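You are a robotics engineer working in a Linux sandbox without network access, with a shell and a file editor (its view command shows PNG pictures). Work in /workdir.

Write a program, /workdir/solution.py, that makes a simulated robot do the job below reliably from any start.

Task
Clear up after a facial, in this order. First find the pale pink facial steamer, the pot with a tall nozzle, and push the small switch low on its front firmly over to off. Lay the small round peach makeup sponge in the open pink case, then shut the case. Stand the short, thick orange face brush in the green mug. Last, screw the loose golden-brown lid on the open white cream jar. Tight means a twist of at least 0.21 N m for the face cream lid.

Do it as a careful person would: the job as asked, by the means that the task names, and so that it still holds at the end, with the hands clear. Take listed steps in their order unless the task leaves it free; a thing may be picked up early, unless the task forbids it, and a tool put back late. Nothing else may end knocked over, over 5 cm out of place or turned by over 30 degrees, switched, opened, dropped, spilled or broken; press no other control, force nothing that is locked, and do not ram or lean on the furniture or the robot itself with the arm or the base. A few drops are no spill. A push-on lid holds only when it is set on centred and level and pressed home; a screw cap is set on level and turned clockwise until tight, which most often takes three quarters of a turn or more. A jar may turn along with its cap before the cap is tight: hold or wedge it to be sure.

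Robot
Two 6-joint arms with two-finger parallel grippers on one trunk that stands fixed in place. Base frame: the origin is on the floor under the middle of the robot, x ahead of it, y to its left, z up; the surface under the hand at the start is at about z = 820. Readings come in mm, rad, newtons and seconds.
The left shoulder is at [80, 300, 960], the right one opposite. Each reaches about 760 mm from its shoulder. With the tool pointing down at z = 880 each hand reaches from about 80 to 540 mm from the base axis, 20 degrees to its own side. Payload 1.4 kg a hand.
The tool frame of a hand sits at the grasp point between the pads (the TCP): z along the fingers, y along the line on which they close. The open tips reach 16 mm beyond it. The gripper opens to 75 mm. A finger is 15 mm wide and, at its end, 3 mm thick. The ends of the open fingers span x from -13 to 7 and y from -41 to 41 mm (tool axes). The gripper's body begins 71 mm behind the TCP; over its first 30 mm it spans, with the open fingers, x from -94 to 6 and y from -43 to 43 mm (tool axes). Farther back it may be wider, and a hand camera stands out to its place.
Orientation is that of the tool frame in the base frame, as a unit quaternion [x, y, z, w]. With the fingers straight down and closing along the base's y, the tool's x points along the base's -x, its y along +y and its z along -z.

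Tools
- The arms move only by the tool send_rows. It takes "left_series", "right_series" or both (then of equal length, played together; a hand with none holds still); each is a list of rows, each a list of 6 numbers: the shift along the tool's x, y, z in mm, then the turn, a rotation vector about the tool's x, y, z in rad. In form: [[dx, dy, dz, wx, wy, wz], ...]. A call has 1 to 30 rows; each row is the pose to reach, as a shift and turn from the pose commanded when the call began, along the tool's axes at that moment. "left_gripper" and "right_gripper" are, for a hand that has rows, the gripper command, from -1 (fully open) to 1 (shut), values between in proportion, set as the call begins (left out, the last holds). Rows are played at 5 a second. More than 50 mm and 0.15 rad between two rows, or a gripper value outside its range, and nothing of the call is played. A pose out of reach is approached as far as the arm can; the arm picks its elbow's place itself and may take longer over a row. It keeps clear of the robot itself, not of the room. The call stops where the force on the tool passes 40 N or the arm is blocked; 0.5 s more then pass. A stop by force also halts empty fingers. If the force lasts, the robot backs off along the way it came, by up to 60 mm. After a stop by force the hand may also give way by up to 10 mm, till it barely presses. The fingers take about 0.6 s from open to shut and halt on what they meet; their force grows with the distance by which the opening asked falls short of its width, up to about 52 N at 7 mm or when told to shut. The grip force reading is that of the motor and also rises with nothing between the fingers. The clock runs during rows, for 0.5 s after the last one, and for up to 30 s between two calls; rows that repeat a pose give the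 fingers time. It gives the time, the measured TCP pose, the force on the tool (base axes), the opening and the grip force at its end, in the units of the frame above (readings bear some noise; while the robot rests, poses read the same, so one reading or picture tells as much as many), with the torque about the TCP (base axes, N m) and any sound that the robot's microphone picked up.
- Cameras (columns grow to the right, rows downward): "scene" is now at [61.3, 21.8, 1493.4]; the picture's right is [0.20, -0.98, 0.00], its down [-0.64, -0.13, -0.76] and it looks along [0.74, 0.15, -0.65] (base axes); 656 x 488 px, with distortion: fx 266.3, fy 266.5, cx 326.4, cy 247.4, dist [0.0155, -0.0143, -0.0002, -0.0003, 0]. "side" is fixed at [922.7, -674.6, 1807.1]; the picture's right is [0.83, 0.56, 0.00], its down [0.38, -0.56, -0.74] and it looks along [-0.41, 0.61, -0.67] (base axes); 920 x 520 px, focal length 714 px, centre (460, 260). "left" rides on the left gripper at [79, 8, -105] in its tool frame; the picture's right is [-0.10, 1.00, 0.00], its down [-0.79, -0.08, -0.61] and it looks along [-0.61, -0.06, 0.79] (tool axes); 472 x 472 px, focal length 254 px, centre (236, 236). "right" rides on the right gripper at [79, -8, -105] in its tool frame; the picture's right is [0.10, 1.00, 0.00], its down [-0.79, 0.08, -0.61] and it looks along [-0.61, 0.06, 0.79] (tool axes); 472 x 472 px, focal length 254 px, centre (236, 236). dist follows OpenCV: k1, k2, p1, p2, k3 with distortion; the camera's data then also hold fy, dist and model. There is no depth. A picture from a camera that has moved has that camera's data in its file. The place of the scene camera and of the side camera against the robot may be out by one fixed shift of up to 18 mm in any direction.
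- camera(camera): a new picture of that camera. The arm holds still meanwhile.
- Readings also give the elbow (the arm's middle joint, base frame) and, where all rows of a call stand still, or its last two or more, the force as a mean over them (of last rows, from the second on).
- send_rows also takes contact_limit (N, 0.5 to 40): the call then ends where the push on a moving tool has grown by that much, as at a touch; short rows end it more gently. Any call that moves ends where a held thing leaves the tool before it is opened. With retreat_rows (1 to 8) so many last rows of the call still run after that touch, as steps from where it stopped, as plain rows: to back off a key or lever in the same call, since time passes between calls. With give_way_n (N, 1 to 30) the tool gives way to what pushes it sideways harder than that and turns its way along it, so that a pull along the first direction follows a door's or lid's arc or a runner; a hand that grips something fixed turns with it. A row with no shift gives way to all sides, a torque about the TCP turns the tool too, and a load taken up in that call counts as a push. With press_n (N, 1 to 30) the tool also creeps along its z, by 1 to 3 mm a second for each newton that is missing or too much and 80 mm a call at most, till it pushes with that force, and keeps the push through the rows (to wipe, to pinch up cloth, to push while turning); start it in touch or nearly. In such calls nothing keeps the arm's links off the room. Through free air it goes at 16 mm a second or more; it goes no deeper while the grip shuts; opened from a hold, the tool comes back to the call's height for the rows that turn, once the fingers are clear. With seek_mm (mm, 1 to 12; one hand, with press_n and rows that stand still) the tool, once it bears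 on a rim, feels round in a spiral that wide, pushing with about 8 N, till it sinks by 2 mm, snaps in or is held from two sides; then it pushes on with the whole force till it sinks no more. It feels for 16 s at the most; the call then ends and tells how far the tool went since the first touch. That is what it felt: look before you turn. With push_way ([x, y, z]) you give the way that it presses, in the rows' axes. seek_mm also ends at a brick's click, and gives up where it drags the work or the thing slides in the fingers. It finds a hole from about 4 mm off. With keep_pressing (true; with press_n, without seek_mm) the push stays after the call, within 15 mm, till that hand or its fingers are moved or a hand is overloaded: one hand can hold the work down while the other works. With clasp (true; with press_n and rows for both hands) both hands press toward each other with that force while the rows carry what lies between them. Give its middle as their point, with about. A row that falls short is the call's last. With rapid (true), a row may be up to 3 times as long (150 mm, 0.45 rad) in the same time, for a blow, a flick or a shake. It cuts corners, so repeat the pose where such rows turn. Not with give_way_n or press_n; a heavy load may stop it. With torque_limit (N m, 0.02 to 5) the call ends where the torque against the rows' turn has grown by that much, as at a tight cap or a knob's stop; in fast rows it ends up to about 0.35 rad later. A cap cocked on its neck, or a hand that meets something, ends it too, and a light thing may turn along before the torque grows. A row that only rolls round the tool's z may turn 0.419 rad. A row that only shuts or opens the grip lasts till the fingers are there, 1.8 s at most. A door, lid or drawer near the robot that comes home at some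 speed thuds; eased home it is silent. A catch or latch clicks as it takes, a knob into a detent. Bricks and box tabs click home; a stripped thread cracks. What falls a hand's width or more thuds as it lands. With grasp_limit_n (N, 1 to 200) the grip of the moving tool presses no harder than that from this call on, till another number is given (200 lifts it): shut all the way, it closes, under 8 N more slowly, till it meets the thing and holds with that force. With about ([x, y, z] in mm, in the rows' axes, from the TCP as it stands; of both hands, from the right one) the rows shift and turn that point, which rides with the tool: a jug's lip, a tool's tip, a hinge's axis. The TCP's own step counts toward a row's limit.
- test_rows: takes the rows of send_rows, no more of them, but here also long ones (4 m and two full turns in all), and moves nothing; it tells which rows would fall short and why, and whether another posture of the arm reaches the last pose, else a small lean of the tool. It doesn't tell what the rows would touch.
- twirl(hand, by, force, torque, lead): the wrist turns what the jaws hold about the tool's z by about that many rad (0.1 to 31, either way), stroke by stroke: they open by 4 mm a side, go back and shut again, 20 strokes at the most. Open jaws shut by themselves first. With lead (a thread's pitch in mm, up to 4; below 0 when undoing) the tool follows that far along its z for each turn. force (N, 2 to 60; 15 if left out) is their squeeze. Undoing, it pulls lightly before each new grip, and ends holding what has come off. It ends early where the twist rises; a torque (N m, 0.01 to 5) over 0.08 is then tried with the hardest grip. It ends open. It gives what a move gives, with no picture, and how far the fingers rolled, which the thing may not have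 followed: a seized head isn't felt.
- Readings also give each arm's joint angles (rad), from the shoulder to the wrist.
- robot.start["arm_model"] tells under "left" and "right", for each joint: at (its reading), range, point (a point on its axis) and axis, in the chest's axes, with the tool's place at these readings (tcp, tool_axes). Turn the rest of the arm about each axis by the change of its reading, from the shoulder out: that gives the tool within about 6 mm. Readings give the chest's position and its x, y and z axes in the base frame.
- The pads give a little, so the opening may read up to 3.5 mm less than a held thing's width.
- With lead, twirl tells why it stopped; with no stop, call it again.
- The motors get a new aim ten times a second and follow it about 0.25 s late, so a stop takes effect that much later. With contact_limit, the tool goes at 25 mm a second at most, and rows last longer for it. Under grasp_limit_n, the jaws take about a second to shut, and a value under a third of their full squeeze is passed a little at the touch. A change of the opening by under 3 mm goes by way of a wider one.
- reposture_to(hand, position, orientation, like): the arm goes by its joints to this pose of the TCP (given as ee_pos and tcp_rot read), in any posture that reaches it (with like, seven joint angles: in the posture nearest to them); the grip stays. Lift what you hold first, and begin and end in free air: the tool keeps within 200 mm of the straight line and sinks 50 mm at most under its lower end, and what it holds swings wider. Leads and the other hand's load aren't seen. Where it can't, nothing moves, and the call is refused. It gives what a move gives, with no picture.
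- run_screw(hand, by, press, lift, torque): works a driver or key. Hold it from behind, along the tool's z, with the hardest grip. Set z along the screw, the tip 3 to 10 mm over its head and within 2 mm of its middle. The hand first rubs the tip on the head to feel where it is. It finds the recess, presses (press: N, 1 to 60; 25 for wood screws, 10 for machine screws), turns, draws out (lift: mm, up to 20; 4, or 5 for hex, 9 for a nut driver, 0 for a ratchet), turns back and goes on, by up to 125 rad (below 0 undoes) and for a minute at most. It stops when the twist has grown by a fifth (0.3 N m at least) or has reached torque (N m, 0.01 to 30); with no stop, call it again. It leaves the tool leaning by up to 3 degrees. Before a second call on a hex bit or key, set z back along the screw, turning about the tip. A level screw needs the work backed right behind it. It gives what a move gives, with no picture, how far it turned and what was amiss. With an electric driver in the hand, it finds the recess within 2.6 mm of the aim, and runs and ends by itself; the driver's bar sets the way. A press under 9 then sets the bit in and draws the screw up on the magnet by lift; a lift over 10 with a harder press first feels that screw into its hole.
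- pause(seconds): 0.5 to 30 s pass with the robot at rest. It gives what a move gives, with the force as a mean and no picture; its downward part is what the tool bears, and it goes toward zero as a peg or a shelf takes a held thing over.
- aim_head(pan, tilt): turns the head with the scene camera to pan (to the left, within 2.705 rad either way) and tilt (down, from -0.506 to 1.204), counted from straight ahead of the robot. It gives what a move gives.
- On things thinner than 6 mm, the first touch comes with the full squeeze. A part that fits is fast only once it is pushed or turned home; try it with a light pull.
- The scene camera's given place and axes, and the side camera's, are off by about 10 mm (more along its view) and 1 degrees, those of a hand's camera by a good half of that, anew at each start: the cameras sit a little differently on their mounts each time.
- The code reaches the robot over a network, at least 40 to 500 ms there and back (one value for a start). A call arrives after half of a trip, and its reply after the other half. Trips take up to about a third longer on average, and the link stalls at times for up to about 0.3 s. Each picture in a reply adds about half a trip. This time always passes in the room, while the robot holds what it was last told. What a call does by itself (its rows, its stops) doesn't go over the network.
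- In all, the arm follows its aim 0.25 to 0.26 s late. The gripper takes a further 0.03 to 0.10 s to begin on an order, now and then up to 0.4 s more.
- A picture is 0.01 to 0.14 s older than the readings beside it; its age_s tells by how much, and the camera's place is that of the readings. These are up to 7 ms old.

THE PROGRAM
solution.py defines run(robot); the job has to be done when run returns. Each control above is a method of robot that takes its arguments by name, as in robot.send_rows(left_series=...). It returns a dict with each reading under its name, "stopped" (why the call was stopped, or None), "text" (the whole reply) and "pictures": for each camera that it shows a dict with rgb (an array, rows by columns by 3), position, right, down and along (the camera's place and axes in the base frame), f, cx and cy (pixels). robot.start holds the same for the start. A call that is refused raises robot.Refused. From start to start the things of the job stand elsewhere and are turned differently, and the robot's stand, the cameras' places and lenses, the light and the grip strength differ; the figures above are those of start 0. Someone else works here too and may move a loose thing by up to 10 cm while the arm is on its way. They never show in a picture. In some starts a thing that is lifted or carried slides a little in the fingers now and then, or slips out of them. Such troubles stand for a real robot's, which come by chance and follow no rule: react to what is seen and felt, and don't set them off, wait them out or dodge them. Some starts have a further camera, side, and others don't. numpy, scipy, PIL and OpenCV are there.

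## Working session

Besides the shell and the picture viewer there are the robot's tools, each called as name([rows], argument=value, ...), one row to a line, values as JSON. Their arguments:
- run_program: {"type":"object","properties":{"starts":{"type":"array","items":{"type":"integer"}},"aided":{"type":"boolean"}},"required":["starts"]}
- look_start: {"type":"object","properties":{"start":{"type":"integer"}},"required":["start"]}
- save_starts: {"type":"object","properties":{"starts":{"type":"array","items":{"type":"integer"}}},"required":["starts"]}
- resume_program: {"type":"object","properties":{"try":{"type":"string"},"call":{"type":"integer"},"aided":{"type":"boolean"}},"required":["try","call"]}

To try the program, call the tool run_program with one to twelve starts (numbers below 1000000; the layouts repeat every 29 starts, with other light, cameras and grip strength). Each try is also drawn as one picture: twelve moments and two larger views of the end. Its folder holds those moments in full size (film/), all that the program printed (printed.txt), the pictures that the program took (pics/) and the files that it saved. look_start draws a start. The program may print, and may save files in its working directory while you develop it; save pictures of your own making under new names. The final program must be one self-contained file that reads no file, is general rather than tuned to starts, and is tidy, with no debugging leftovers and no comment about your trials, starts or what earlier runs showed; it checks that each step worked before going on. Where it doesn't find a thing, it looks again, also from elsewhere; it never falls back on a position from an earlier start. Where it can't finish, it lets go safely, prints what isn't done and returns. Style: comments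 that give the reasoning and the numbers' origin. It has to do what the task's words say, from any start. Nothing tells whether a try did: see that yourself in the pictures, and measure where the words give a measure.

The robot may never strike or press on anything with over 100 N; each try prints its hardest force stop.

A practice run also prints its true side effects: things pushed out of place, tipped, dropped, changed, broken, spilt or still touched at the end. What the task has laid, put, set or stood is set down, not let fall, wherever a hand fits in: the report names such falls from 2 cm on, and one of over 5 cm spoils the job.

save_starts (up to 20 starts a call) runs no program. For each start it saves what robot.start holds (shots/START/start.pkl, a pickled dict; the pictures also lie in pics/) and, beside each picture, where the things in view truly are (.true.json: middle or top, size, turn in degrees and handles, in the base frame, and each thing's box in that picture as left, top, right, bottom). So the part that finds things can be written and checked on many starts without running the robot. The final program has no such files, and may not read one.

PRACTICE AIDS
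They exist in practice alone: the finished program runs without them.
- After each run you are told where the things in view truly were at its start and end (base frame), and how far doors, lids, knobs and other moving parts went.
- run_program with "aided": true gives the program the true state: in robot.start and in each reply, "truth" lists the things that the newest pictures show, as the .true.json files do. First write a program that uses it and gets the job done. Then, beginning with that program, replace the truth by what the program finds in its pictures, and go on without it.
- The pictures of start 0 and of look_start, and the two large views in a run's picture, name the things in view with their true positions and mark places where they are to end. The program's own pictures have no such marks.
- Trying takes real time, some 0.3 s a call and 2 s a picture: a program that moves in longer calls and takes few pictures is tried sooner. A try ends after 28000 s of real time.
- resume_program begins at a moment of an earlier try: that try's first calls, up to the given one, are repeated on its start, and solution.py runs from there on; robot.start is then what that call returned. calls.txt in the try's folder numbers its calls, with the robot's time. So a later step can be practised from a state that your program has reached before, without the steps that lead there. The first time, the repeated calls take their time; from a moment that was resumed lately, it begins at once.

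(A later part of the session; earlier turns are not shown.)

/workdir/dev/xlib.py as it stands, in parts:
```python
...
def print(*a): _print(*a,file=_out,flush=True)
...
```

View /workdir/v/a.png

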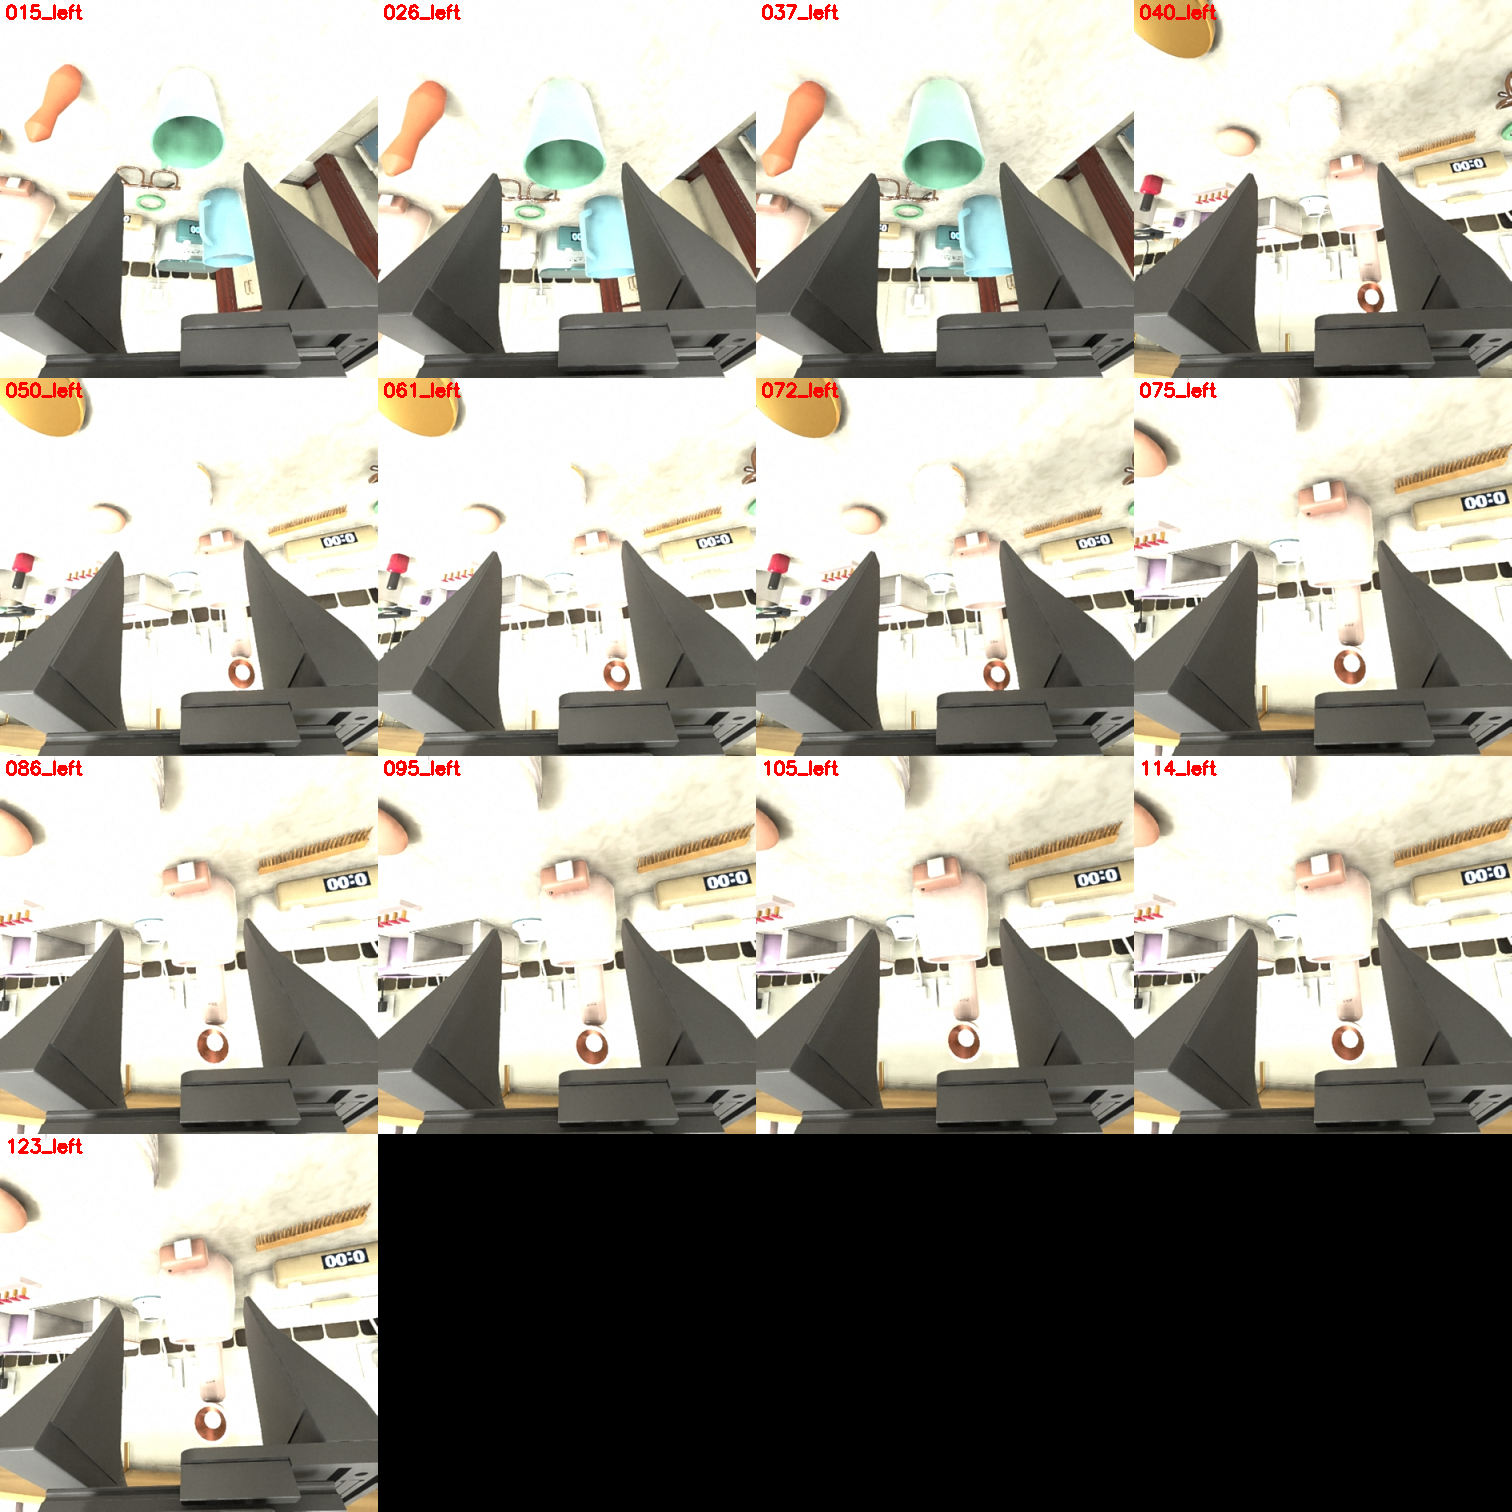

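```bash
cd /workdir; cat src/i_hands.py; cat dev/wrap.py | head -150
```

```text
# ------------------------------------------------------------------------------------- approaching and carrying

# Where a thing is best left for a new grip: in easy reach of both hands, or of the left one in all its postures.
BETWEEN_ARMS, BEFORE_LEFT_ARM = np.array([400.0, 0.0]), np.array([420.0, 220.0])


def anchor(bench, arm, name, R):
    """What a contact with a thing hangs on: that thing's place, less the place of what is in the hand."""
    return middle(name, bench[name]) - (R @ arm.held.point(0) if arm.held else 0)


def aimed(bench, plan, name):
    """A plan's contact point, kept with its thing as the pictures correct that thing's place."""
    return plan.p + anchor(bench, plan.arm, name, plan.R) - plan.spot


def approach(bench, name, planner, width=None, stops=(1.0, 0.45)):
    """Bring a hand up to a thing by stages, looking at each, and plan anew if the thing has been moved.

    A first close look corrects a place by up to 15 mm and a second by up to 6; more than that means a shove.
    """
    for _ in range(6):
        plan = planner()
        if plan.cost == np.inf:
            raise Trouble(f"there is no way to get a hand at the {name}")
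        if name not in plan.arm.surveyed:
            bench.survey(plan.arm, name)
            continue
        arm, angles, axis = plan.arm, bench[name][5:], plan.arm.held and plan.arm.held.axis()
        plan.spot = anchor(bench, arm, name, plan.R)
        bench.travel(arm, plan.p + plan.out, plan.R, width)
        for stage, share in enumerate(stops):
            if stage:
                arm.settle(aimed(bench, plan, name) + share * plan.out, plan.R, 2.0)
            before = aimed(bench, plan, name)
            if name not in bench.look(arm, name):
                arm.line(plan.p + plan.out, plan.R)
                bench.look(bench.inspect(middle(name, bench[name])), name)
                if name not in bench.seen:
                    raise Lost(name)
                break
            turned = name == "case" and abs(bench[name][5:] - angles).max() > 6 * DEG
            swung = arm.held and norm(arm.held.axis() - axis) > 7 * DEG
            if norm(aimed(bench, plan, name) - before) > (6 if stage else 15) or turned or swung:
                arm.line(plan.p + plan.out, plan.R)
                bench.look(arm, name)  # someone may still have been pushing it
                break
        else:
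            return plan
    raise Trouble(f"the {name} does not keep still")


def plan_pick(bench, name, choices, follow_up):
    """The best grip on a thing among some orientations, counting what `follow_up` says it costs to put it down."""
    hold, pose = HOLDS[name], bench[name]
    (R, lean, tilt), axis = choices, attitude(pose)[:, 2]
    usable, heights, pad = np.arange(len(R)), [hold.height], hold.pad
    if lying(pose):  # a fallen brush is taken across its length, by its head or its belly
        usable, heights, pad = np.flatnonzero(abs(R[:, :, 1] @ axis) < 0.1), [hold.height, 27], [0, 0, 9]
    k, height = grid(usable, heights)
    R, lean, tilt = R[k], lean[k], tilt[k]
    p = pose[:3] + np.outer(height, axis) - R @ pad + np.outer(25 * abs(tilt), UP)  # the lower finger needs room
    out = 60 * unit(UP * 0.5 - R[:, :, 2])
    # No finger may go into the case, or its wall would be pinched along with the thing.
    obstacles = [replace(solid, wall=0) for solid in bench.obstacles(name)]
    # Grips that hold the thing alike differ only in how easy they are to reach.
    alike = np.column_stack([np.sign(R[:, :, 0] @ axis) * lying(pose), lean, tilt, height])
    plans = [plan_contact(arm, p[k], R[k], out[k], 0.3 * (arm in bench.parked) + 5 * abs(tilt[k]), hold.width,
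                          obstacles, least=3, ample=20, floor=TABLE - 18)
             for arm in bench.arms for k in ((alike == kind).all(1) for kind in np.unique(alike, axis=0))]
    total, k = cheapest(np.array([plan.cost for plan in plans]), batch=1, extra=lambda ks: [
        follow_up(bench, plans[k].arm, Grip(name, pose, (plans[k].p, plans[k].R))).cost for k in ks])
    plans[k].cost = total
    return plans[k]


def take(bench, name, planner, squeeze=None):
    """Close a hand on a thing where it stands."""
    hold = HOLDS[name]
    plan = approach(bench, name, planner, hold.width)
    arm = plan.arm
    arm.settle(aimed(bench, plan, name) + 0.15 * plan.out, plan.R, 1.5)
    arm.settle(aimed(bench, plan, name), plan.R)
    try:
        arm.jaws(0, grasp_limit_n=squeeze or hold.squeeze)
        if not hold.least < arm.width < hold.most:
            raise Lost(name)
    except Trouble:
        arm.jaws(hold.width)
        raise
    pose, (p, R) = bench[name], arm.pose()
    pose[:3] -= R[:, 1] * ((place([0, 0, hold.height], pose) - p) @ R[:, 1])  # the jaws centre it
    arm.held = Grip(name, pose, (p, R))
    bench.known.remove(name)
    return plan


def release(arm, width, way):
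    """Open the jaws and draw the hand off.  Returns where the thing was left."""
    grip, (p, R), arm.held = arm.held, arm.pose(), None
    arm.jaws(width)
    arm.shift(way, step=8)
    return p + R @ grip.point(0)


def uprights(grip, R, allowed):
    """Of some tool axes, those that hold a thing within an angle of upright or nearly; the latter are righted."""
    axis = R @ grip.axis()
    tilt = np.arccos(np.clip(axis[:, 2], -1, 1))
    excess = np.maximum(tilt - allowed, 0)
    keep = excess < 6 * DEG
    return (rot(unit(np.cross(axis, UP)) * excess[:, None]) @ R)[keep], (tilt - excess)[keep]


def plan_set_down(bench, arm, grip, wish):
    """The free place on the counter nearest to a wish where a held thing can be left, much as it was found."""
    spots = np.column_stack(grid(bench.front() + np.arange(90, 300, 30), np.arange(-180, 400, 30), [TABLE + 15]))
    obstacles, down = bench.obstacles(grip.name), lying(grip.pose)
    room = np.min([solid.distance(spots) for solid in obstacles] + [np.full(len(spots), 200)], axis=0)
    cost = norm(spots[:, :2] - wish[:2]) / 100 + cramped(room - 35 * down, 50, 130)
    righting = np.cross(attitude(grip.pose)[:, 2], UP) * (not down)  # it may have swung in the fingers
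    R = about_z(np.arange(0, 360, 15) * DEG) @ rot(righting) @ grip.frame[1]
    k, j = grid(np.argsort(cost)[:12], np.arange(len(R)))
    p = spots[k] - R[j] @ grip.point(HEIGHT[grip.name] / 2)
    p[:, 2] = TABLE - (grip.cloud()[:, :3] @ R[0, 2]).min()
    # The wrist can best right a lying brush that lies across the arm's way, its head 20 degrees back toward it.
    away = (R[j] @ grip.axis() * unit(spots[k] - arm.chain.foot)).sum(1)
    cost = cost[k] + 8 * down * abs(away + 0.33)
    return plan_contact(arm, p, R[j], 50 * unit(UP - R[j][:, :, 2]), cost, OPEN, obstacles, 3, 20, TABLE - 18)


def set_down(bench, arm, wish):
    name, plan = arm.held.name, plan_set_down(bench, arm, arm.held, wish)
    if plan.cost == np.inf:
        raise Trouble(f"there is no place to set the {name} down")
    bench.travel(arm, plan.p + plan.out, plan.R)
    arm.line(plan.p + 0.15 * plan.out, plan.R, 12)
    arm.line(plan.p - 2 * UP, plan.R, 4)
    bench.enter(name, standing(*release(arm, HOLDS[name].width, plan.out)[:2]))
    if name not in bench.look(arm, name):
        bench.known.remove(name)


def pick(bench, name, choices, follow_up):
    plan = take(bench, name, lambda: plan_pick(bench, name, choices, follow_up))
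    plan.arm.shift(0.4 * plan.out + 5 * UP, step=8)
    return plan.arm


def fetch(bench, name, choices, follow_up, via=BEFORE_LEFT_ARM, dearest=np.inf):
    """Pick a thing up.  If no grip suits both its place and its goal, it is first set down in a handier place."""
    if plan_pick(bench, name, choices, follow_up).cost >= dearest:
        any_way = orientations(np.arange(-40, 56, 5), np.arange(-16, 17, 8), 6)
        set_down(bench, pick(bench, name, any_way, lambda *args: plan_set_down(*args, via)), via)
        bench.need(name)
    return pick(bench, name, choices, follow_up)

# ==== development wrapper
import pickle, time as _time, traceback
np.set_printoptions(suppress=True, precision=1, linewidth=220)
_out = open('out.txt', 'w')
def note(*a): print(*[str(x).replace('\n', ' | ') for x in a], file=_out, flush=True)
class _Log:
    def __init__(s, robot):
        s.r = robot; s.items = [('start', {}, robot.start)]; s.start = robot.start; s.Refused = robot.Refused; s.n = 0
    def __getattr__(s, name):
        f = getattr(s.r, name)
        def g(**k):
            out = f(**k); s.n += 1; s.items.append((name, k, out))
            extra = {a: b for a, b in out.items() if 'sound' in a or 'heard' in a or 'reach' in a or 'short' in a}
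            if out.get('stopped') or extra: note(f'#{s.n}', name, 'STOPPED', out.get('stopped'), extra)
            return out
        return g
_looks = []
_read = Arm.read
def _read2(self, reply): _read(self, reply); self.force = np.array(reply[self.side + "_wrist_force"])
Arm.read = _read2
_absorb, _learn, _find, _look = Belief.absorb, Bench.learn, find, Bench.look
_found = []
def find(view, name, *a, **k):
    s = _find(view, name, *a, **k)
    if s: s.sup0 = s.support
    _found.append((name, s, view.eye)); return s
def _learn2(self, view, camera, eye_of, wanted, lost):
    before = {n: self[n] for n in self.known}
    seen = _learn(self, view, camera, eye_of, wanted, lost)
    _looks.append(dict(n=self.robot.n, tints=sum([a.tints[:-1] for a in self.arms if a.side == camera], []), camera=camera, eye=view.eye, blind=np.packbits(view.blind), found=[(n, s and s.pose, s and (s.overlap, s.sup0), e, s and s.pixels[s.weight > .3]) for n, s, e in _found], belief={n: self[n] for n in self.known}))
    txt = ' '.join(f"{n}:{s.overlap:.2f}/{s.sup0:.2f}" + (f"/{norm(self[n][:3] - before[n][:3]):.1f}" if n in before else '') if s else f"{n}:-" for n, s, e in _found); _found.clear()
    note(f'#{self.robot.n} look', camera, wanted if camera != 'scene' else '', txt)
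    for a in self.arms:
        if a.held and a.side == camera: note('    held', a.held.point(HOLDS[a.held.name].height), np.degrees(np.arcsin(a.held.axis()[:2])), 'w', a.width)
    return seen
Bench.learn = _learn2
def _absorb2(self, camera, eye_of, sightings, sure):
    before = {s.name: (self[s.name].copy(), self.spread(s.name)[:2].max()) for s in sightings}
    m = _absorb(self, camera, eye_of, sightings, sure)
    if len(m) < len(sightings): note('    DROPPED', [s.name for s in sightings if s not in m])
    far = [n for n, (p, sp) in before.items() if norm(self[n][:2] - p[:2]) > max(12, 3 * sp)]
    if far: note('    MOVED', far)
    return m
Belief.absorb = _absorb2
_travel = Bench.travel
def _travel2(self, arm, p, R, width=None):
    note(f'#{self.robot.n} travel', arm.side, p, 'q', np.degrees(arm.chain.solve(p, R)).round(), 'lean', round(math.degrees(math.acos(-R[2, 2])))); return _travel(self, arm, p, R, width)
Bench.travel = _travel2
_settle = Arm.settle
def _settle2(self, p, R, *a, **k):
    n = self.robot.n; r = _settle(self, p, R, *a, **k); q, A = self.pose()
    note(f'#{self.robot.n} settle {self.robot.n - n}x', p, 'err', q - p, np.degrees(rotvec(A @ R.T)), 'F', self.force); return r
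Arm.settle = _settle2
def truth_of(robot, *names):
    for nm, k, r in robot.items[::-1]:
        if 'truth' in r:
            T = {t['name']: t for t in r['truth'] if 'centre' in t}
            return [(T[k]['centre'], T[k].get('yaw'), T[k].get('tilt')) if k in T else None for k in names]
_play = Arm.play
def _play2(self, poses, width=None, push=None, at=TIP):
    _play(self, poses, width, push, at)
    if push is not None and not self.held:
        T = [t for nm, k, r in self.robot.items[-1:] for t in r.get('truth', []) if t['name'] == 'steamer switch']
        note(f'#{self.robot.n} push', np.reshape(push, (-1, 3))[-1], 'lag', self.pose()[0] - poses[-1][0], 'tip', self.pose()[0] + self.pose()[1] @ TIP, T and (T[0]['pivot'], T[0]['now']))
    if self.held and self.held.name == 'lid' and len(poses) and (push is not None or (self.pose()[0] + self.pose()[1] @ self.held.point(0))[2] < TABLE + 49):
        p, R = self.pose(); T = truth_of(self.robot, 'face cream lid', 'face cream jar'); r = self.robot.items[-1][2]
        note(f'#{self.robot.n} lid', None if push is None else -np.ravel(push)[-1], p + R @ self.held.point(0), 'F', np.array(r.get(self.side + '_mean force', self.force)), 'Tz', self.torque[2], 'w', self.width, 'gap', np.degrees(self.aim - self.q).round(2).tolist(), T and [t and (*map(int, t[0]), int(t[1]), t[2]) for t in T], T and all(T) and round((T[0][1] - T[1][1]) % 360))
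Arm.play = _play2
_attempt, _back_off = attempt, back_off
def attempt(bench, step):
    note('=====', step.__name__, f'#{bench.robot.n}'); return _attempt(bench, step)
def back_off(bench, trouble):
    note('!!!!!', f'#{bench.robot.n}', repr(trouble), [f.name for f in traceback.extract_tb(trouble.__traceback__)][1:]); print('!', bench.robot.n, str(trouble)[:50]); return _back_off(bench, trouble)
def _noted(f):
    def g(*a, **k):
        r = f(*a, **k); note('   ', f.__name__, '->', r); return r
    return g
tighten, sponge_inside, brush_inside = map(_noted, (tighten, sponge_inside, brush_inside))
def _wrap(main):
    def run(robot):
        robot = _Log(robot)
        try: main(robot)
        except Exception: note(traceback.format_exc()[-900:]); print(traceback.format_exc()[-200:])
        finally:
            note('cpu', _time.process_time())
            pickle.dump((robot.items, _looks), open('log.pkl', 'wb'))
    return run
```

```bash
cd /workdir; cat > dev/burn.py <<'E'
import glob,cv2,numpy as np,sys,os
rows=[]
for d in sorted(glob.glob('runs/0[3-9]*_start*')):
    fs=sorted(glob.glob(d+'/pics/*_left.png'))[1:6]
    fr=sorted(glob.glob(d+'/pics/*_right.png'))[:1]
    if not fs: continue
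    b=[(cv2.imread(f)[:200].min(-1)>248).mean() for f in fs]
    m=[np.median(cv2.imread(f)[:200,:,1]) for f in fs]
    r=[((cv2.imread(f)[:200].min(-1)>248).mean(), np.median(cv2.imread(f)[:200,:,1])) for f in fr]
    rows.append((np.mean(b),np.mean(m),d,np.round(b,2),np.round(r,2)))
rows.sort(key=lambda r:(-r[0],-r[1]))
print(len(rows))
for r in rows[:16]: print(*r)
print(np.percentile([r[1] for r in rows],[0,5,25,50,75,95,100]))
E
python3 dev/burn.py; cat runs/046_start339/pics/086_left.json; echo; cat src/f_arm.py
```

```text
92
0.6360614406779661 254.8 runs/046_start339 [0.79 0.76 0.46 0.47 0.7 ] [[1.00e-02 2.04e+02]]
0.1676779661016949 230.4 runs/042_start308 [0.26 0.06 0.42 0.08 0.01] [[  0. 164.]]
0.16603813559322034 221.4 runs/045_start325 [0.08 0.48 0.1  0.05 0.11] [[  0. 194.]]
0.15379237288135592 237.2 runs/043_start251 [0.29 0.04 0.1  0.31 0.04] [[  0. 178.]]
0.07805508474576271 215.8 runs/044_start318 [0.   0.28 0.08 0.02 0.01] [[1.00e-02 1.57e+02]]
0.03943432203389831 216.4 runs/040_start232 [0.   0.06 0.13 0.   0.01] [[  0. 206.]]
0.02367372881355932 237.8 runs/042_start311 [0.   0.   0.04 0.03 0.04] [[3.00e-02 2.25e+02]]
0.01258262711864407 193.0 runs/038_start214 [0.01 0.   0.02 0.03 0.  ] [[2.00e-02 1.89e+02]]
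0.012478813559322033 193.0 runs/037_start214 [0.01 0.   0.02 0.03 0.  ] [[2.00e-02 1.89e+02]]
0.010692796610169492 199.2 runs/042_start305 [0.   0.04 0.   0.01 0.  ] [[  0. 200.]]
0.010536016949152542 196.6 runs/041_start244 [0.   0.   0.02 0.02 0.01] [[  0. 172.]]
0.010010593220338985 189.4 runs/039_start218 [0.   0.   0.05 0.   0.  ] [[  0. 175.]]
0.009872881355932204 212.8 runs/044_start321 [0.02 0.   0.   0.02 0.01] [[  0. 183.]]
0.009489406779661019 192.2 runs/041_start243 [0.   0.   0.02 0.03 0.  ] [[  0. 178.]]
0.009254237288135594 203.8 runs/045_start328 [0.   0.   0.   0.01 0.03] [[  0. 184.]]
0.008762711864406778 217.2 runs/038_start217 [0.   0.   0.   0.04 0.  ] [[  0. 189.]]
[129.2  151.62 169.95 181.2  197.6  219.09 254.8 ]
{"position": [495.3, 217.8, 981.3], "right": [0.2872, 0.953, 0.097], "down": [0.1382, -0.1414, 0.9802], "along": [0.9478, -0.2682, -0.1723], "f": 253.8, "cx": 236.0, "cy": 236.0, "age_s": 0.098}
# -------------------------------------------------------------------------------------------------------- arms

# An arm's errors: each joint's fixed offset, each joint's play, the give of three joints under the arm's weight,
# a shift of the whole arm, and the shift and turn of the camera on its mount.  Their spreads add up to what the
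# brief gives: 2 to 6 degrees at the fingertips, and 5 mm and half a degree for the camera.
OFFSET, PLAY, GIVE, SHIFT, MOUNT = slice(0, 6), slice(6, 12), slice(12, 15), slice(15, 18), slice(18, 24)
PLAY_SPREAD = np.array([0.1, 0.1, 0.1, 0.2, 0.25, 0.3]) * DEG
ARM_SPREAD = np.concatenate([np.array([1, 1, 1, 2, 2, 2]) * DEG, PLAY_SPREAD, [0.5 * DEG] * 3, [2] * 3, [5] * 3,
                             [0.5 * DEG] * 3])
# Each joint is a spring to its aim, with dry friction that grows with its load.  The springs (N m a radian) were
# measured by pressing on the counter, the lead that an aim needs to move its joint by small steps to and fro.
STIFFNESS = np.array([80.0, 80, 80, 10, 10, 10])
STICTION, LOAD_STICTION = np.array([0.14, 0.07, 0.1, 0.1, 0.18, 0.18]) * DEG, np.array([0.45, 0.18, 0.28]) * DEG
BLOCKED = np.array([12.7, 12.7, 12.7, 2.1, 2.1, 2.1])  # N m; at a tenth more the robot ends a call as blocked
RINGING = 20 * DEG  # with a straighter elbow the hand swings by up to 25 mm, and the readings do not show it
TIP = np.array([0.0, 0.0, 16.0])  # the fingertips in the tool frame, from the brief


class Arm:
    """One arm.  Its callers speak of true poses; readings and commands are converted here."""

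    def __init__(self, robot, side, belief):
        self.robot, self.side, self.belief = robot, side, belief
        self.chain = Chain(robot.start["arm_model"][side], np.array(robot.start["chest position"]))
        self.heard, self.sag, self.surveyed, self.adrift = "", np.zeros(6), set(), False
        self.read(robot.start)
        position, axes = camera_pose(robot.start["pictures"][side])
        self.mount = self.reading[1].T @ (position - self.reading[0]), self.reading[1].T @ axes
        self.aim, self.q_at_picture, self.tips_seen, self.tints, self.held = self.q, self.q, 0, [], None
        belief.put(side, np.zeros(len(ARM_SPREAD)), ARM_SPREAD)

    def read(self, reply):
        self.reading = (np.array(reply[self.side + "_ee_pos"], float),
                        Rotation.from_quat(reply[self.side + "_tcp_rot"]).as_matrix())
        self.q = self.chain.solve(*self.reading)
        self.width, self.joints = reply[self.side + "_width"], reply[self.side + "_joint angles"]
        self.torque = np.array(reply[self.side + "_ft_torque"])
        self.heard += str(reply.get("heard") or "")

    @staticmethod
    def levers(q):
        """How hard the arm's weight bears on the shoulder, the elbow and the wrist's pitch."""
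        upper, fore, hand = math.cos(q[1]), math.cos(q[1] - q[2]), math.sin(q[1] - q[2] - q[3])
        return np.array([upper + 0.6 * fore + 0.3 * hand, fore + 0.5 * hand, hand])

    def bias(self, q, errors):
        """True joint angles less read ones."""
        return errors[OFFSET] + errors[PLAY] + np.pad(errors[GIVE] * self.levers(q), (1, 2))

    def friction(self, q):
        return STICTION + np.pad(LOAD_STICTION * abs(self.levers(q)), (1, 2))

    def angles(self):
        return self.q + self.bias(self.q, self.belief[self.side])

    def pose(self, errors=None):
        errors = self.belief[self.side] if errors is None else errors
        p, R = self.chain.pose(self.q + self.bias(self.q, errors))
        return p + errors[SHIFT], R

    def mounted(self, errors):
        return self.mount[0] + errors[MOUNT][:3], rot(errors[MOUNT][3:]) @ self.mount[1]

    def eye(self, errors, pose=None):
        (p, R), (position, axes) = pose or self.pose(errors), self.mounted(errors)
        return p + R @ position, R @ axes

    def view(self, reply=None):
        """A picture from the hand's camera.  The first ones with open jaws also tell how the camera is mounted."""
        view = View((reply or self.robot.camera(camera=self.side))["pictures"][self.side])
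        keep = np.ones(len(ARM_SPREAD))
        keep[PLAY] = np.exp(-0.1 - abs(self.q - self.q_at_picture) / 0.3)  # play changes as a joint travels
        self.belief.fade(self.side, keep, ARM_SPREAD * np.sqrt(1 - keep ** 2))
        self.q_at_picture = self.q
        if self.tips_seen < 3 and self.width > 70:
            tips = [fingertip(view, self.mounted(self.belief[self.side]), self.width, side) for side in (-1, 1)]
            if all(tip is not None for tip in tips):
                model = [finger(self.width, side)[2] for side in (-1, 1)]
                self.belief.measure(self.side, lambda e: (view.project(model, self.mounted(e)) - tips).ravel() / 0.8)
                self.tips_seen += 1
        errors = self.belief[self.side]
        for outline in (finger(self.width, -1), finger(self.width, 1), PALM):
            paint(view.blind, view.project(outline, self.mounted(errors)))
        view.blind, view.eye = grown(view.blind, 4 if self.tips_seen else 15), self.eye(errors)
        view.balance(self.tints)
        return view

    def margins(self, p, R):
        """How far true poses keep the elbow from ringing, and the joints from their stops."""
        q = self.chain.solve(p, R) - self.bias(self.q, self.belief[self.side])
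        return q[..., 2] - RINGING, self.chain.slack(q)

    def reaches(self, p, R):
        bend, slack = self.margins(p, R)
        return (bend > 0) & (slack > 2 * DEG)

    def play(self, poses, width=None, push=None, at=TIP):
        """Move through true poses, a row each.

        Each joint's aim leads by its friction.  With `push` it leads also by as much as bends the joint's spring
        till the tool's point `at` exerts that force (one vector, or one for each row).
        """
        errors, aims = self.belief[self.side], []
        goals = [self.chain.solve(p - errors[SHIFT], R) for p, R in poses]
        goals = [q - self.bias(q, errors) for q in goals]
        if push is None:
            last, lead = self.q, np.clip((self.aim - self.q - self.sag) / self.friction(self.q), -1, 1)
        else:
            last, lead = goals[0], np.zeros(6)
        for goal, force in zip(goals, np.broadcast_to(0.0 if push is None else push, (len(goals), 3))):
            moves = abs(goal - last) > 0.06 * DEG
            last, lead = np.where(moves, goal, last), np.where(moves, np.sign(goal - last), lead)
            torques = self.chain.torques(goal, at, force)
            torques /= max(1, (abs(torques) / BLOCKED).max())
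            aims.append(goal + self.sag * (push is None) + lead * self.friction(goal) + torques / STIFFNESS)
        self.send(aims + aims[-1:] * 2, width)  # two rows at rest let the arm catch up before it is read
        if push is None:  # what friction does not explain is sag, and the next move makes it good
            gap, band = self.aim - self.q, self.friction(self.q)
            self.sag = np.clip(np.clip(0.7 * self.sag, gap - band, gap + band), -0.8 * DEG, 0.8 * DEG)

    def send(self, aims, width=None, **options):
        """Send joint aims as rows, which count from the last aim."""
        if width is not None:
            options[self.side + "_gripper"] = float(np.clip(1 - width / 37.5, -1, 1))
        rows = [self.aim]
        for aim in np.clip(aims, *(self.chain.limits + [0.5 * DEG, -0.5 * DEG]).T):
            p, R = self.chain.pose(np.linspace(rows[-1], aim, 9))
            count = math.ceil(max(8 * strides(p, R, 44, 0.13).max(), 1))  # a row may have 50 mm and 0.15 rad
            rows += list(np.linspace(rows[-1], aim, count + 1)[1:])
        for first in range(0, len(rows) - 1, 24):  # 24 rows turn by under half a turn
            p, R = self.chain.pose(rows[first:first + 25])
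            series = np.hstack([(p[1:] - p[0]) @ R[0], rotvec(R[0].T @ R[1:])]).tolist()
            reply = self.robot.send_rows(**{self.side + "_series": series}, **options)
            self.read(reply)
            mishap = reply["stopped"] or ("out of reach" in reply["text"] and "the hand could not get there")
            self.aim, self.adrift = (self.q, True) if mishap else (rows[first + len(series)], self.adrift)
            if self.held and (self.width < self.held.least or "left the tool" in str(mishap)):
                name, self.held = self.held.name, None
                raise Lost(name)
            if mishap:
                raise Trouble(mishap)

    def rebase(self):
        """After a stop the aim that rows count from is only roughly known; a move to a given pose makes it exact."""
        if self.adrift:
            p, R = self.chain.pose(self.aim)
            self.read(self.robot.reposture_to(hand=self.side, position=p.tolist(), like=self.joints,
                                              orientation=Rotation.from_matrix(R).as_quat().tolist()))
            self.adrift = False

    def line(self, p, R=None, step=20.0, **options):
        self.play(between(self.pose(), (p, self.pose()[1] if R is None else R), step), **options)

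    def shift(self, by, **options):
        self.line(self.pose()[0] + by, **options)

    def settle(self, p, R, tolerance=1.0, step=12.0):
        """Go straight to a pose and correct till the readings agree; friction leaves a move 2 to 8 mm short."""
        for tries in range(5):
            self.line(p, R, step)
            now, axes = self.pose()
            if norm(now - p) < tolerance and norm(rotvec(axes @ R.T)) < tolerance * DEG:
                break
            if tries and norm(now - p) > 12:
                raise Trouble("the hand met something")

    def jaws(self, width, **options):
        self.send([self.aim] * 4, width, **options)

    def follow(self, corners, pace=1.0, **options):
        """Move through joint angles, starting and ending gently, at up to three quarters of what a row allows."""
        q = polyline(corners, 0.01)
        p, R = self.chain.pose(q)
        rows = np.append(0, np.cumsum(strides(p, R, 36, 0.11))) / pace
        count = math.ceil(rows[-1]) + 3
        speed = np.minimum(1, np.minimum(np.arange(count) + 1, count - np.arange(count)) / 3)
        picked = np.minimum(np.searchsorted(rows, np.cumsum(speed) / speed.sum() * rows[-1]), len(q) - 1)
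        self.play(list(zip(p[picked] + self.belief[self.side][SHIFT], R[picked])), **options)


def strides(p, R, length, angle):
    """The steps between successive poses, in units of a length or an angle, whichever gives more."""
    return np.maximum(norm(np.diff(p, axis=0)) / length, norm(rotvec(R[1:] @ R[:-1].transpose(0, 2, 1))) / angle)


def between(start, end, step):
    """Evenly spaced poses from one (left out) to another."""
    (p0, R0), (p, R) = start, end
    turn = rotvec(R @ R0.T)
    count = math.ceil(max(norm(p - p0) / step, norm(turn) / 0.1, 1))
    return [(p0 + t * (p - p0), rot(t * turn) @ R0) for t in np.arange(1, count + 1) / count]


def polyline(corners, step):
    legs = [np.linspace(a, b, math.ceil(abs(b - a).max() / step) + 1, endpoint=False)
            for a, b in zip(corners, corners[1:])]
    return np.vstack(legs + [corners[-1]])
```

```bash
cd /workdir; python3 dev/mont.py 3 0.9 runs/046_start339/pics/000_left.png runs/046_start339/pics/000_right.png runs/046_start339/pics/011_scene.png; sed -n 110,219p src/j_steps.py; cat src/k_lid.py
```

```text
        bench.need("sponge")
        offset = (bench["sponge"][:3] - bench["case"][:3]) @ attitude(bench["case"])
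        if (abs(offset[:2]) < [CASE_L - 20, CASE_W - 20]).all():  # it showed from elsewhere, and is in there
            bench.known.remove("sponge")
        else:
            lay_sponge(bench)
    bench.put_away.add("sponge")


def lay_sponge(bench):
    # Past a cost of 4.5 it would have to be let go from high up, or much tilted.
    arm = fetch(bench, "sponge", orientations(np.arange(0, 56, 5)), plan_sponge_drop, BETWEEN_ARMS, dearest=4.5)
    plan = approach(bench, "case", lambda: plan_sponge_drop(bench, arm, arm.held), stops=(1.0, 0.9))
    arm.settle(aimed(bench, plan, "case") + 0.5 * plan.out, plan.R, 1.5)
    arm.settle(aimed(bench, plan, "case"), plan.R, 1.5)
    release(arm, 59, plan.out)
    if not sponge_inside(bench):
        raise Lost("sponge")


def plan_shut(bench):
    """A fingertip's way from behind the open lid, along its arc, till it lies shut."""
    pose = bench["case"]
    angles = np.append(np.arange(pose[6], 4 * DEG, -8 * DEG), 0)
    spots = np.array([place(swung([0, -20, 40.5], angle), pose) for angle in angles])
    normals = np.array([attitude(pose) @ rot([-angle, 0, 0])[:, 2] for angle in angles])
    R = orientations(np.arange(-20, 56, 7.5), (-30, -15, 0, 15, 30), 15)[0]
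    out = 35 * attitude(pose) @ rot([-max(pose[6] - 90 * DEG, 0), 0, 0])[:, 2]  # up along a lid that leans back
    others, best = bench.obstacles("case"), Plan()

    def touching(arm, R, step):
        """Where the tool is when it touches the lid at one of the angles, and how far its tip then stands off."""
        lid, off = solids("case", np.append(pose[:6], angles[step]))[1:], np.zeros(len(R))
        for _ in range(3):
            p = spots[step] + np.outer(off, normals[step]) - R @ TIP
            off -= np.minimum(clearance(arm, p, R, 0, lid), 0) * 1.3
        return spots[step] + np.outer(off, normals[step]) - R @ TIP, off

    for arm in bench.arms:
        ends = [spots[0] + 15 * normals[0] + out, spots[0] + 15 * normals[0], spots[len(spots) // 2], spots[-1]]
        able = R[np.all([arm.reaches(end - R @ TIP, R) for end in ends], 0)]
        if not len(able):
            continue
        p, off = touching(arm, able, 0)
        last = touching(arm, able, -1)[0]
        cost = off / 6 + (1 + able[:, 2, 2]) + 0.3 * (arm in bench.parked) + 0.5 * strain(arm, last, able)
        cost += cramped(clearance(arm, last, able, 0, others), 8, 25)
        plan = plan_contact(arm, p + 13 * normals[0], able, np.tile(out, (len(able), 1)), cost, 0,
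                            bench.obstacles(), 5, 10)
        if plan.cost < best.cost:
            best, plan.sequel = plan, [touching(arm, plan.R[None], k)[0][0] - plan.p for k in range(len(angles))]
    return best


def shut_case(bench):
    bench.need("case")
    plan = approach(bench, "case", lambda: plan_shut(bench), 0, stops=(1.0, 1.0))
    arm, start, arm.heard = plan.arm, aimed(bench, plan, "case"), ""
    arm.settle(start, plan.R, 2.0)
    # The hinge is damped: at over some 12 mm a second the light case slides off ahead of the finger.
    arm.play([(start + offset, plan.R) for offset in polyline([np.zeros(3)] + plan.sequel, 3.5)])
    shut = start + plan.sequel[-1]
    for force in (3, 6, 10, 15):  # its catch takes at about 4 N
        if "click" not in arm.heard:
            arm.play([(shut, plan.R)] * 3, push=-force * UP)
    arm.play([(shut + height * UP, plan.R) for height in (0, 10, 25, 45)])
    bench.belief.put("case", np.append(bench["case"][:6], 0), ON_COUNTER + [0, 0, 0, 0, 0, 0, 1])
    if "case" not in bench.look(bench.inspect(middle("case", bench["case"]), 100), "case"):
        bench.known.remove("case")
    caught = "click" in arm.heard or len(plan.sequel) == 1  # a lid that was found shut has clicked before
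    if not caught or bench["case"][6] > 12 * DEG:
        raise Trouble("the case did not click shut")


# --------------------------------------------------------------------------------------------------- the brush

def plan_brush_drop(bench, arm, grip):
    """The brush's foot goes down to the mug's floor, 4 mm up, from a height at which it clears the rim."""
    R, tilt = uprights(grip, orientations(np.arange(-60, 81, 5))[0], 15 * DEG)
    p = bench["mug"][:3] + 5 * UP - R @ grip.point(0) - 55 * R @ grip.axis() * [1, 1, 0]
    return plan_contact(arm, p, R, np.tile(112 * UP, (len(R), 1)), (tilt / (6 * DEG)) ** 2, 36,
                        bench.obstacles("brush"), 3, 12)


def brush_inside(bench):
    """Whether the brush's colour shows in and just over the mug's mouth, and not beside it."""
    bench.look(bench.inspect(place([0, 0, MUG_H], bench["mug"]), 80), "mug")
    view, shares = bench.view, []
    for radius in (MUG_R + 4, MUG_R + 30):
        mouth = np.zeros_like(view.blind)
        ring = view.project(place(lathe([(MUG_H, radius), (HEIGHT["brush"] + 8, radius)]), bench["mug"]))
        paint(mouth, cv2.convexHull(ring.astype(np.float32))[:, 0])
        shares.append((view.colour("brush") * (mouth > view.blind)).sum())
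    scale = view.focal[0] / norm(place([0, 0, MUG_H], bench["mug"]) - view.eye[0])
    return shares[0] > max(200 * scale ** 2, 0.8 * shares[1])  # its head alone shows 350 square millimetres


def stand_brush(bench):
    bench.need("mug")
    if "brush" in bench.known or not brush_inside(bench):
        bench.need("brush")
        leans = np.arange(-30 * lying(bench["brush"]), 51, 5)
        arm = fetch(bench, "brush", orientations(leans), plan_brush_drop)
        plan = approach(bench, "mug", lambda: plan_brush_drop(bench, arm, arm.held), stops=(1.0, 0.97))
        arm.settle(aimed(bench, plan, "mug") + 0.2 * plan.out, plan.R, 3)
        arm.settle(aimed(bench, plan, "mug"), plan.R, 1.5)
        release(arm, 36, 55 * unit(UP - plan.R[:, 2]))
        if not brush_inside(bench):
            raise Lost("brush")
    bench.put_away.add("brush")
# ----------------------------------------------------------------------------------------------------- the lid
# No second hand fits at the jar, so the hand that turns the lid also holds the jar, by pressing it on the counter.
# The jar then bears 0.008 N m for each newton before it turns along.

TIGHT = 0.21  # N m, from the task
ROLL_FRICTION = 0.05  # N m of the twist reading that the wrist itself takes
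TWIST_NOISE = 0.06  # N m; twice the scatter of that friction
FIRM = 36.0  # a press that stays safely under the robot's stop at 40 N
NEAR = 365.0  # the shoulder can give that press up to this far from its axis


def lid_poses(grip, foot, R, turns):
    """Tool poses that hold the lid with its foot at a point, turned clockwise by some angles."""
    return [(foot - A @ grip.point(0), A) for A in about_z(-np.asarray(turns, float)) @ R]


def free_turn(bench, arm, p, R, foot):
    """For tool poses at the lid, how far they can turn clockwise about the jar's axis, up to 120 degrees."""
    free, going = np.zeros(len(R)), np.arange(len(R))
    for turn in np.arange(10, 121, 10) * DEG:
        A, spots = about_z(-turn) @ R[going], foot + (p[going] - foot) @ about_z(-turn).T
        able = arm.reaches(spots, A)
        if able.any():
            able[able] = clearance(arm, spots[able], A[able], OPEN, bench.obstacles("lid", "jar")) > 12
        going = going[able]
        free[going] = turn
        if not len(going):
            break
    return free


def plan_lid_seat(bench, arm, grip):
    """A pose that holds the lid level on the jar and leaves the wrist room for the first turn."""
    R = uprights(grip, orientations(np.arange(-10, 51, 5))[0], 0)[0]
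    seat = bench["jar"][:3] + JAR_H * UP
    R = R[arm.reaches(seat - R @ grip.point(0), R)]
    if not len(R):
        return Plan()
    p = seat - R @ grip.point(0)
    free = free_turn(bench, arm, p, R, seat)
    # The way in starts so far up and out that the camera sees the whole jar past the lid's near edge.
    outward, camera = unit(-R[:, :, 0] * [1, 1, 0]), R @ (arm.mount[0] - grip.point(0))
    slope = (norm(camera[:, :2]) - LID_R) / np.maximum(camera[:, 2], 1)
    out = 55 * UP + np.maximum(LID_R + NECK_R + 10 - 55 * slope, 0)[:, None] * outward
    cost = cramped(free, 35 * DEG, 100 * DEG) + 2 * (1 + R[:, 2, 2])
    return plan_contact(arm, p, R, out, cost, 70, bench.obstacles("lid", "jar"), 5, 20)


def twist(arm, foot, R, turns, forces):
    """Turn the lid through some angles while pressing it down.  Returns the twist that it bears at the end."""
    turns, forces = np.broadcast_arrays(turns, forces)
    arm.play(lid_poses(arm.held, foot, R, turns), push=np.outer(forces, -UP), at=arm.held.point(0))
    return arm.torque[2] - ROLL_FRICTION


@contextmanager
def on_jar(bench, arm):
    """For work with the lid on the jar.  Whatever happens, the lid is let go there, and then looked at."""
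    try:
        yield
    finally:
        if arm.held:
            foot = release(arm, OPEN, 45 * unit(0.5 * UP - arm.pose()[1][:, 2]))
            bench.belief.put("lid", [*foot[:2], TABLE + SUNK, 0, 0, 0, 0], [10, 10, 6, 0.1, 0.1, 0.01, 0.01])
            bench.belief.put("jar", standing(*foot[:2]), ON_COUNTER)
            bench.known = bench.known - {"jar"} | {"lid"}
    if "lid" not in bench.look(arm, "lid") and "lid" not in bench.look(bench.inspect(bench["lid"][:3]), "lid"):
        raise Lost("lid")


def seat_lid(bench):
    """Set the lid on the jar and give it its first turn.

    The lid has half a millimetre of play on the neck, less than the arm can aim.  So it is tipped, hooked over the
    neck with its low edge, and levelled while it draws the light jar along, which centres the jar under it.
    """
    if bench["lid"][2] < TABLE + 20:  # else an earlier try left it askew on the jar, which it hides
        bench.need("jar")
    arm = fetch(bench, "lid", orientations(np.arange(0, 51, 5)), plan_lid_seat)
    bench.known.add("jar")
    plan = approach(bench, "jar", lambda: plan_lid_seat(bench, arm, arm.held), stops=(1.0, 1.0))
    grip, home = arm.held, bench["jar"][:3]
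    bench.homes.setdefault("jar", home)
    level = uprights(grip, plan.R[None], 0)[0][0]
    outward = unit(-level[:, 0] * [1, 1, 0])

    def tipped(ahead, height, tilt):
        R = rot(tilt * DEG * np.cross(outward, UP)) @ level
        return home + ahead * outward + (JAR_H + height) * UP - R @ grip.point(0), R

    # Tipped by 10 degrees, the low edge hangs 5 mm under the rim; 5 mm of offset exceed the arm's aiming error.
    arm.line(*tipped(-5, 22, 10))
    arm.settle(*tipped(-5, 8, 10))
    arm.settle(*tipped(-5, 1, 10), 1.5, step=2)
    foot = home + 7 * outward + SUNK * UP
    turn = free_turn(bench, arm, *map(np.array, zip(*lid_poses(grip, foot, level, [0]))), foot)[0]
    with on_jar(bench, arm):
        arm.play([tipped(*row) for row in np.linspace([-5, 1, 10], [3, -1, 10], 6)])
        arm.play([tipped(*row) for row in np.linspace([3, -1, 10], [7, -10, 0], 8)])
        twist(arm, foot, level, 0, [2.5, 5, 7.5, 10])
        twist(arm, foot, level, np.linspace(0, turn, 22), np.linspace(10, 14, 22))
        twist(arm, foot, level, turn, [10, 7, 3, 0])
    if abs(bench["lid"][2] - TABLE - SUNK) > 4 or norm(bench["lid"][3:5]) > 5 * DEG:
        raise Trouble("the lid does not sit down on the jar")
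    bench.put_away.add("jar")


def plan_stroke(bench):
    """A grip on the lid from which the hand can turn far and press hard."""
    pose, hold = bench["lid"], HOLDS["lid"]
    axes, leans, _ = orientations(np.arange(0, 46, 5))
    plans = []
    for arm in bench.arms:
        spots = place([0, 0, hold.height], pose) - axes @ hold.pad
        able = arm.reaches(spots, axes)
        if able.any():
            p, R = spots[able], axes[able]
            cost = cramped(free_turn(bench, arm, p, R, pose[:3]), 25 * DEG, 120 * DEG)
            cost += (leans[able] / (10 * DEG) - 1) ** 2 + norm(pose[:2] - arm.chain.foot[:2]) / 50
            plans.append(plan_contact(arm, p, R, 45 * unit(0.5 * UP - R[:, :, 2]), cost, OPEN, bench.obstacles("lid"),
                                      5, 20))
    return min(plans, key=lambda plan: plan.cost, default=Plan())


def plan_slide(bench, goals):
    """A grip on the lid by which the capped jar can be slid straight to one of some places."""
    pose, hold, obstacles = bench["lid"], HOLDS["lid"], bench.obstacles("lid")
    R = orientations(np.arange(0, 51, 5))[0]
    p, out, best = place([0, 0, hold.height], pose) - R @ hold.pad, 45 * unit(0.5 * UP - R[:, :, 2]), Plan()
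    for goal in goals:
        way = np.append(goal[:2] - pose[:2], 0)
        track = pose[:3] + np.outer(np.linspace(0.2, 1, 9), way)
        room = min([solid.distance(track).min() - JAR_R for solid in obstacles] + [50])
        for arm in bench.arms:
            able = arm.reaches(p, R) & arm.reaches(p + way, R) & arm.reaches(p + way + out, R)
            if able.any():
                gap = np.min([clearance(arm, p[able] + t * way, R[able], OPEN, obstacles) for t in (0.3, 0.6, 1)], 0)
                cost = norm(way) / 100 + cramped(room, 8, 50) + cramped(gap, 5, 20) + (1 + R[able, 2, 2])
                plan = plan_contact(arm, p[able], R[able], out[able], cost + strain(arm, p[able] + way, R[able]),
                                    OPEN, obstacles, 5, 20)
                if plan.cost < best.cost:
                    best, plan.sequel = plan, goal
    return best


def slide_jar(bench, goals):
    plan = take(bench, "lid", lambda: plan_slide(bench, goals))
    p, R = plan.arm.pose()
    with on_jar(bench, plan.arm):
        plan.arm.settle(p + np.append(plan.sequel[:2] - plan.arm.held.pose[:2], 0), R, 4.0, step=7)


def stroke(bench, arm):
    """Press hard on the held lid and turn it in steps, adding to the run of high twists that it has borne."""
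    (p, R), foot, force = arm.pose(), arm.held.pose[:3], FIRM - bench.tries
    turns = np.arange(0, free_turn(bench, arm, p[None], R[None], foot)[0] + DEG, 15 * DEG)

    def sunk():  # under this load the arm reads a centimetre too low, and the press has to count from there
        now, axes = arm.pose()
        return np.append(foot[:2], (now + axes @ arm.held.point(0))[2])

    twist(arm, foot, R, 0, np.linspace(5, force, 6))
    twist(arm, sunk(), R, 0, [force] * 2)
    along, enough = 0.0, max(len(bench.twists) + 2, 3)
    for start, end in zip(turns, turns[1:]):
        torque = twist(arm, sunk(), R, np.linspace(start, end, 5)[1:], force)
        # The free thread reads up to 0.08 N m.  Over its last 27 degrees the twist rises by 0.011 a degree,
        # so from the third high step on it is the jar that turns.
        bench.twists = bench.twists + [torque] if torque > 0.09 or len(bench.twists) > 2 else []
        along += (end - start) * (len(bench.twists) > 2)
        if len(bench.twists) == enough:
            break
    twist(arm, foot, R, end, np.linspace(force - 8, 2, 5))
    twist(arm, foot, R, np.linspace(end, end - along, 7), 2)  # hardly pressed, the jar follows the lid back


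def tighten(bench):
    """Turn the lid stroke by stroke.  Returns the greatest twist that it bore through two steps in a row.

    A jar that has begun to creep sideways turns along early, with the lid only just tight.  So two more steps are
    always made with a fresh grip, and another two if the twist is still scant.
    """
    most = max(len(bench.twists), 3) + 4
    for _ in range(9):
        arm = take(bench, "lid", lambda: plan_stroke(bench), squeeze=200).arm
        with on_jar(bench, arm):
            stroke(bench, arm)
        if len(bench.twists) >= 5:
            borne = np.convolve(bench.twists, [0.5, 0.5], "valid").max()
            if borne > TIGHT + TWIST_NOISE or len(bench.twists) >= most:
                return borne
    raise Trouble("the lid turns without coming tight")


def screw_lid(bench):
    """Cap the jar, slide it to where the arm can press hardest, tighten it there, and slide it back."""
    bench.need("lid")
    if "jar" not in bench.put_away:
        seat_lid(bench)
    if bench.twist < TIGHT:
        foot = min((arm.chain.foot for arm in bench.arms), key=lambda foot: norm(bench["lid"][:2] - foot[:2]))
        goals = foot + NEAR * heading(np.arange(-50, 51, 5) * DEG)
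        goals[:, 0] = np.maximum(goals[:, 0], bench.front() + JAR_R + 25)
        cost = norm(goals[:, :2] - bench["lid"][:2]) + 6 * norm(goals[:, :2] - foot[:2])
        goals = goals[np.argsort(cost)[:7 + 3 * bench.tries]]
        gain = norm(bench["lid"][:2] - foot[:2]) - norm(goals[0][:2] - foot[:2])
        if gain > 15 and plan_slide(bench, goals).cost < np.inf:
            slide_jar(bench, goals)
        bench.twist = tighten(bench)
    if norm(bench["lid"][:2] - bench.homes["jar"][:2]) > 15:
        slide_jar(bench, [bench.homes["jar"]])
    if bench.twist < TIGHT:
        raise Trouble(f"the jar turns along at {bench.twist:.2f} N m")
```

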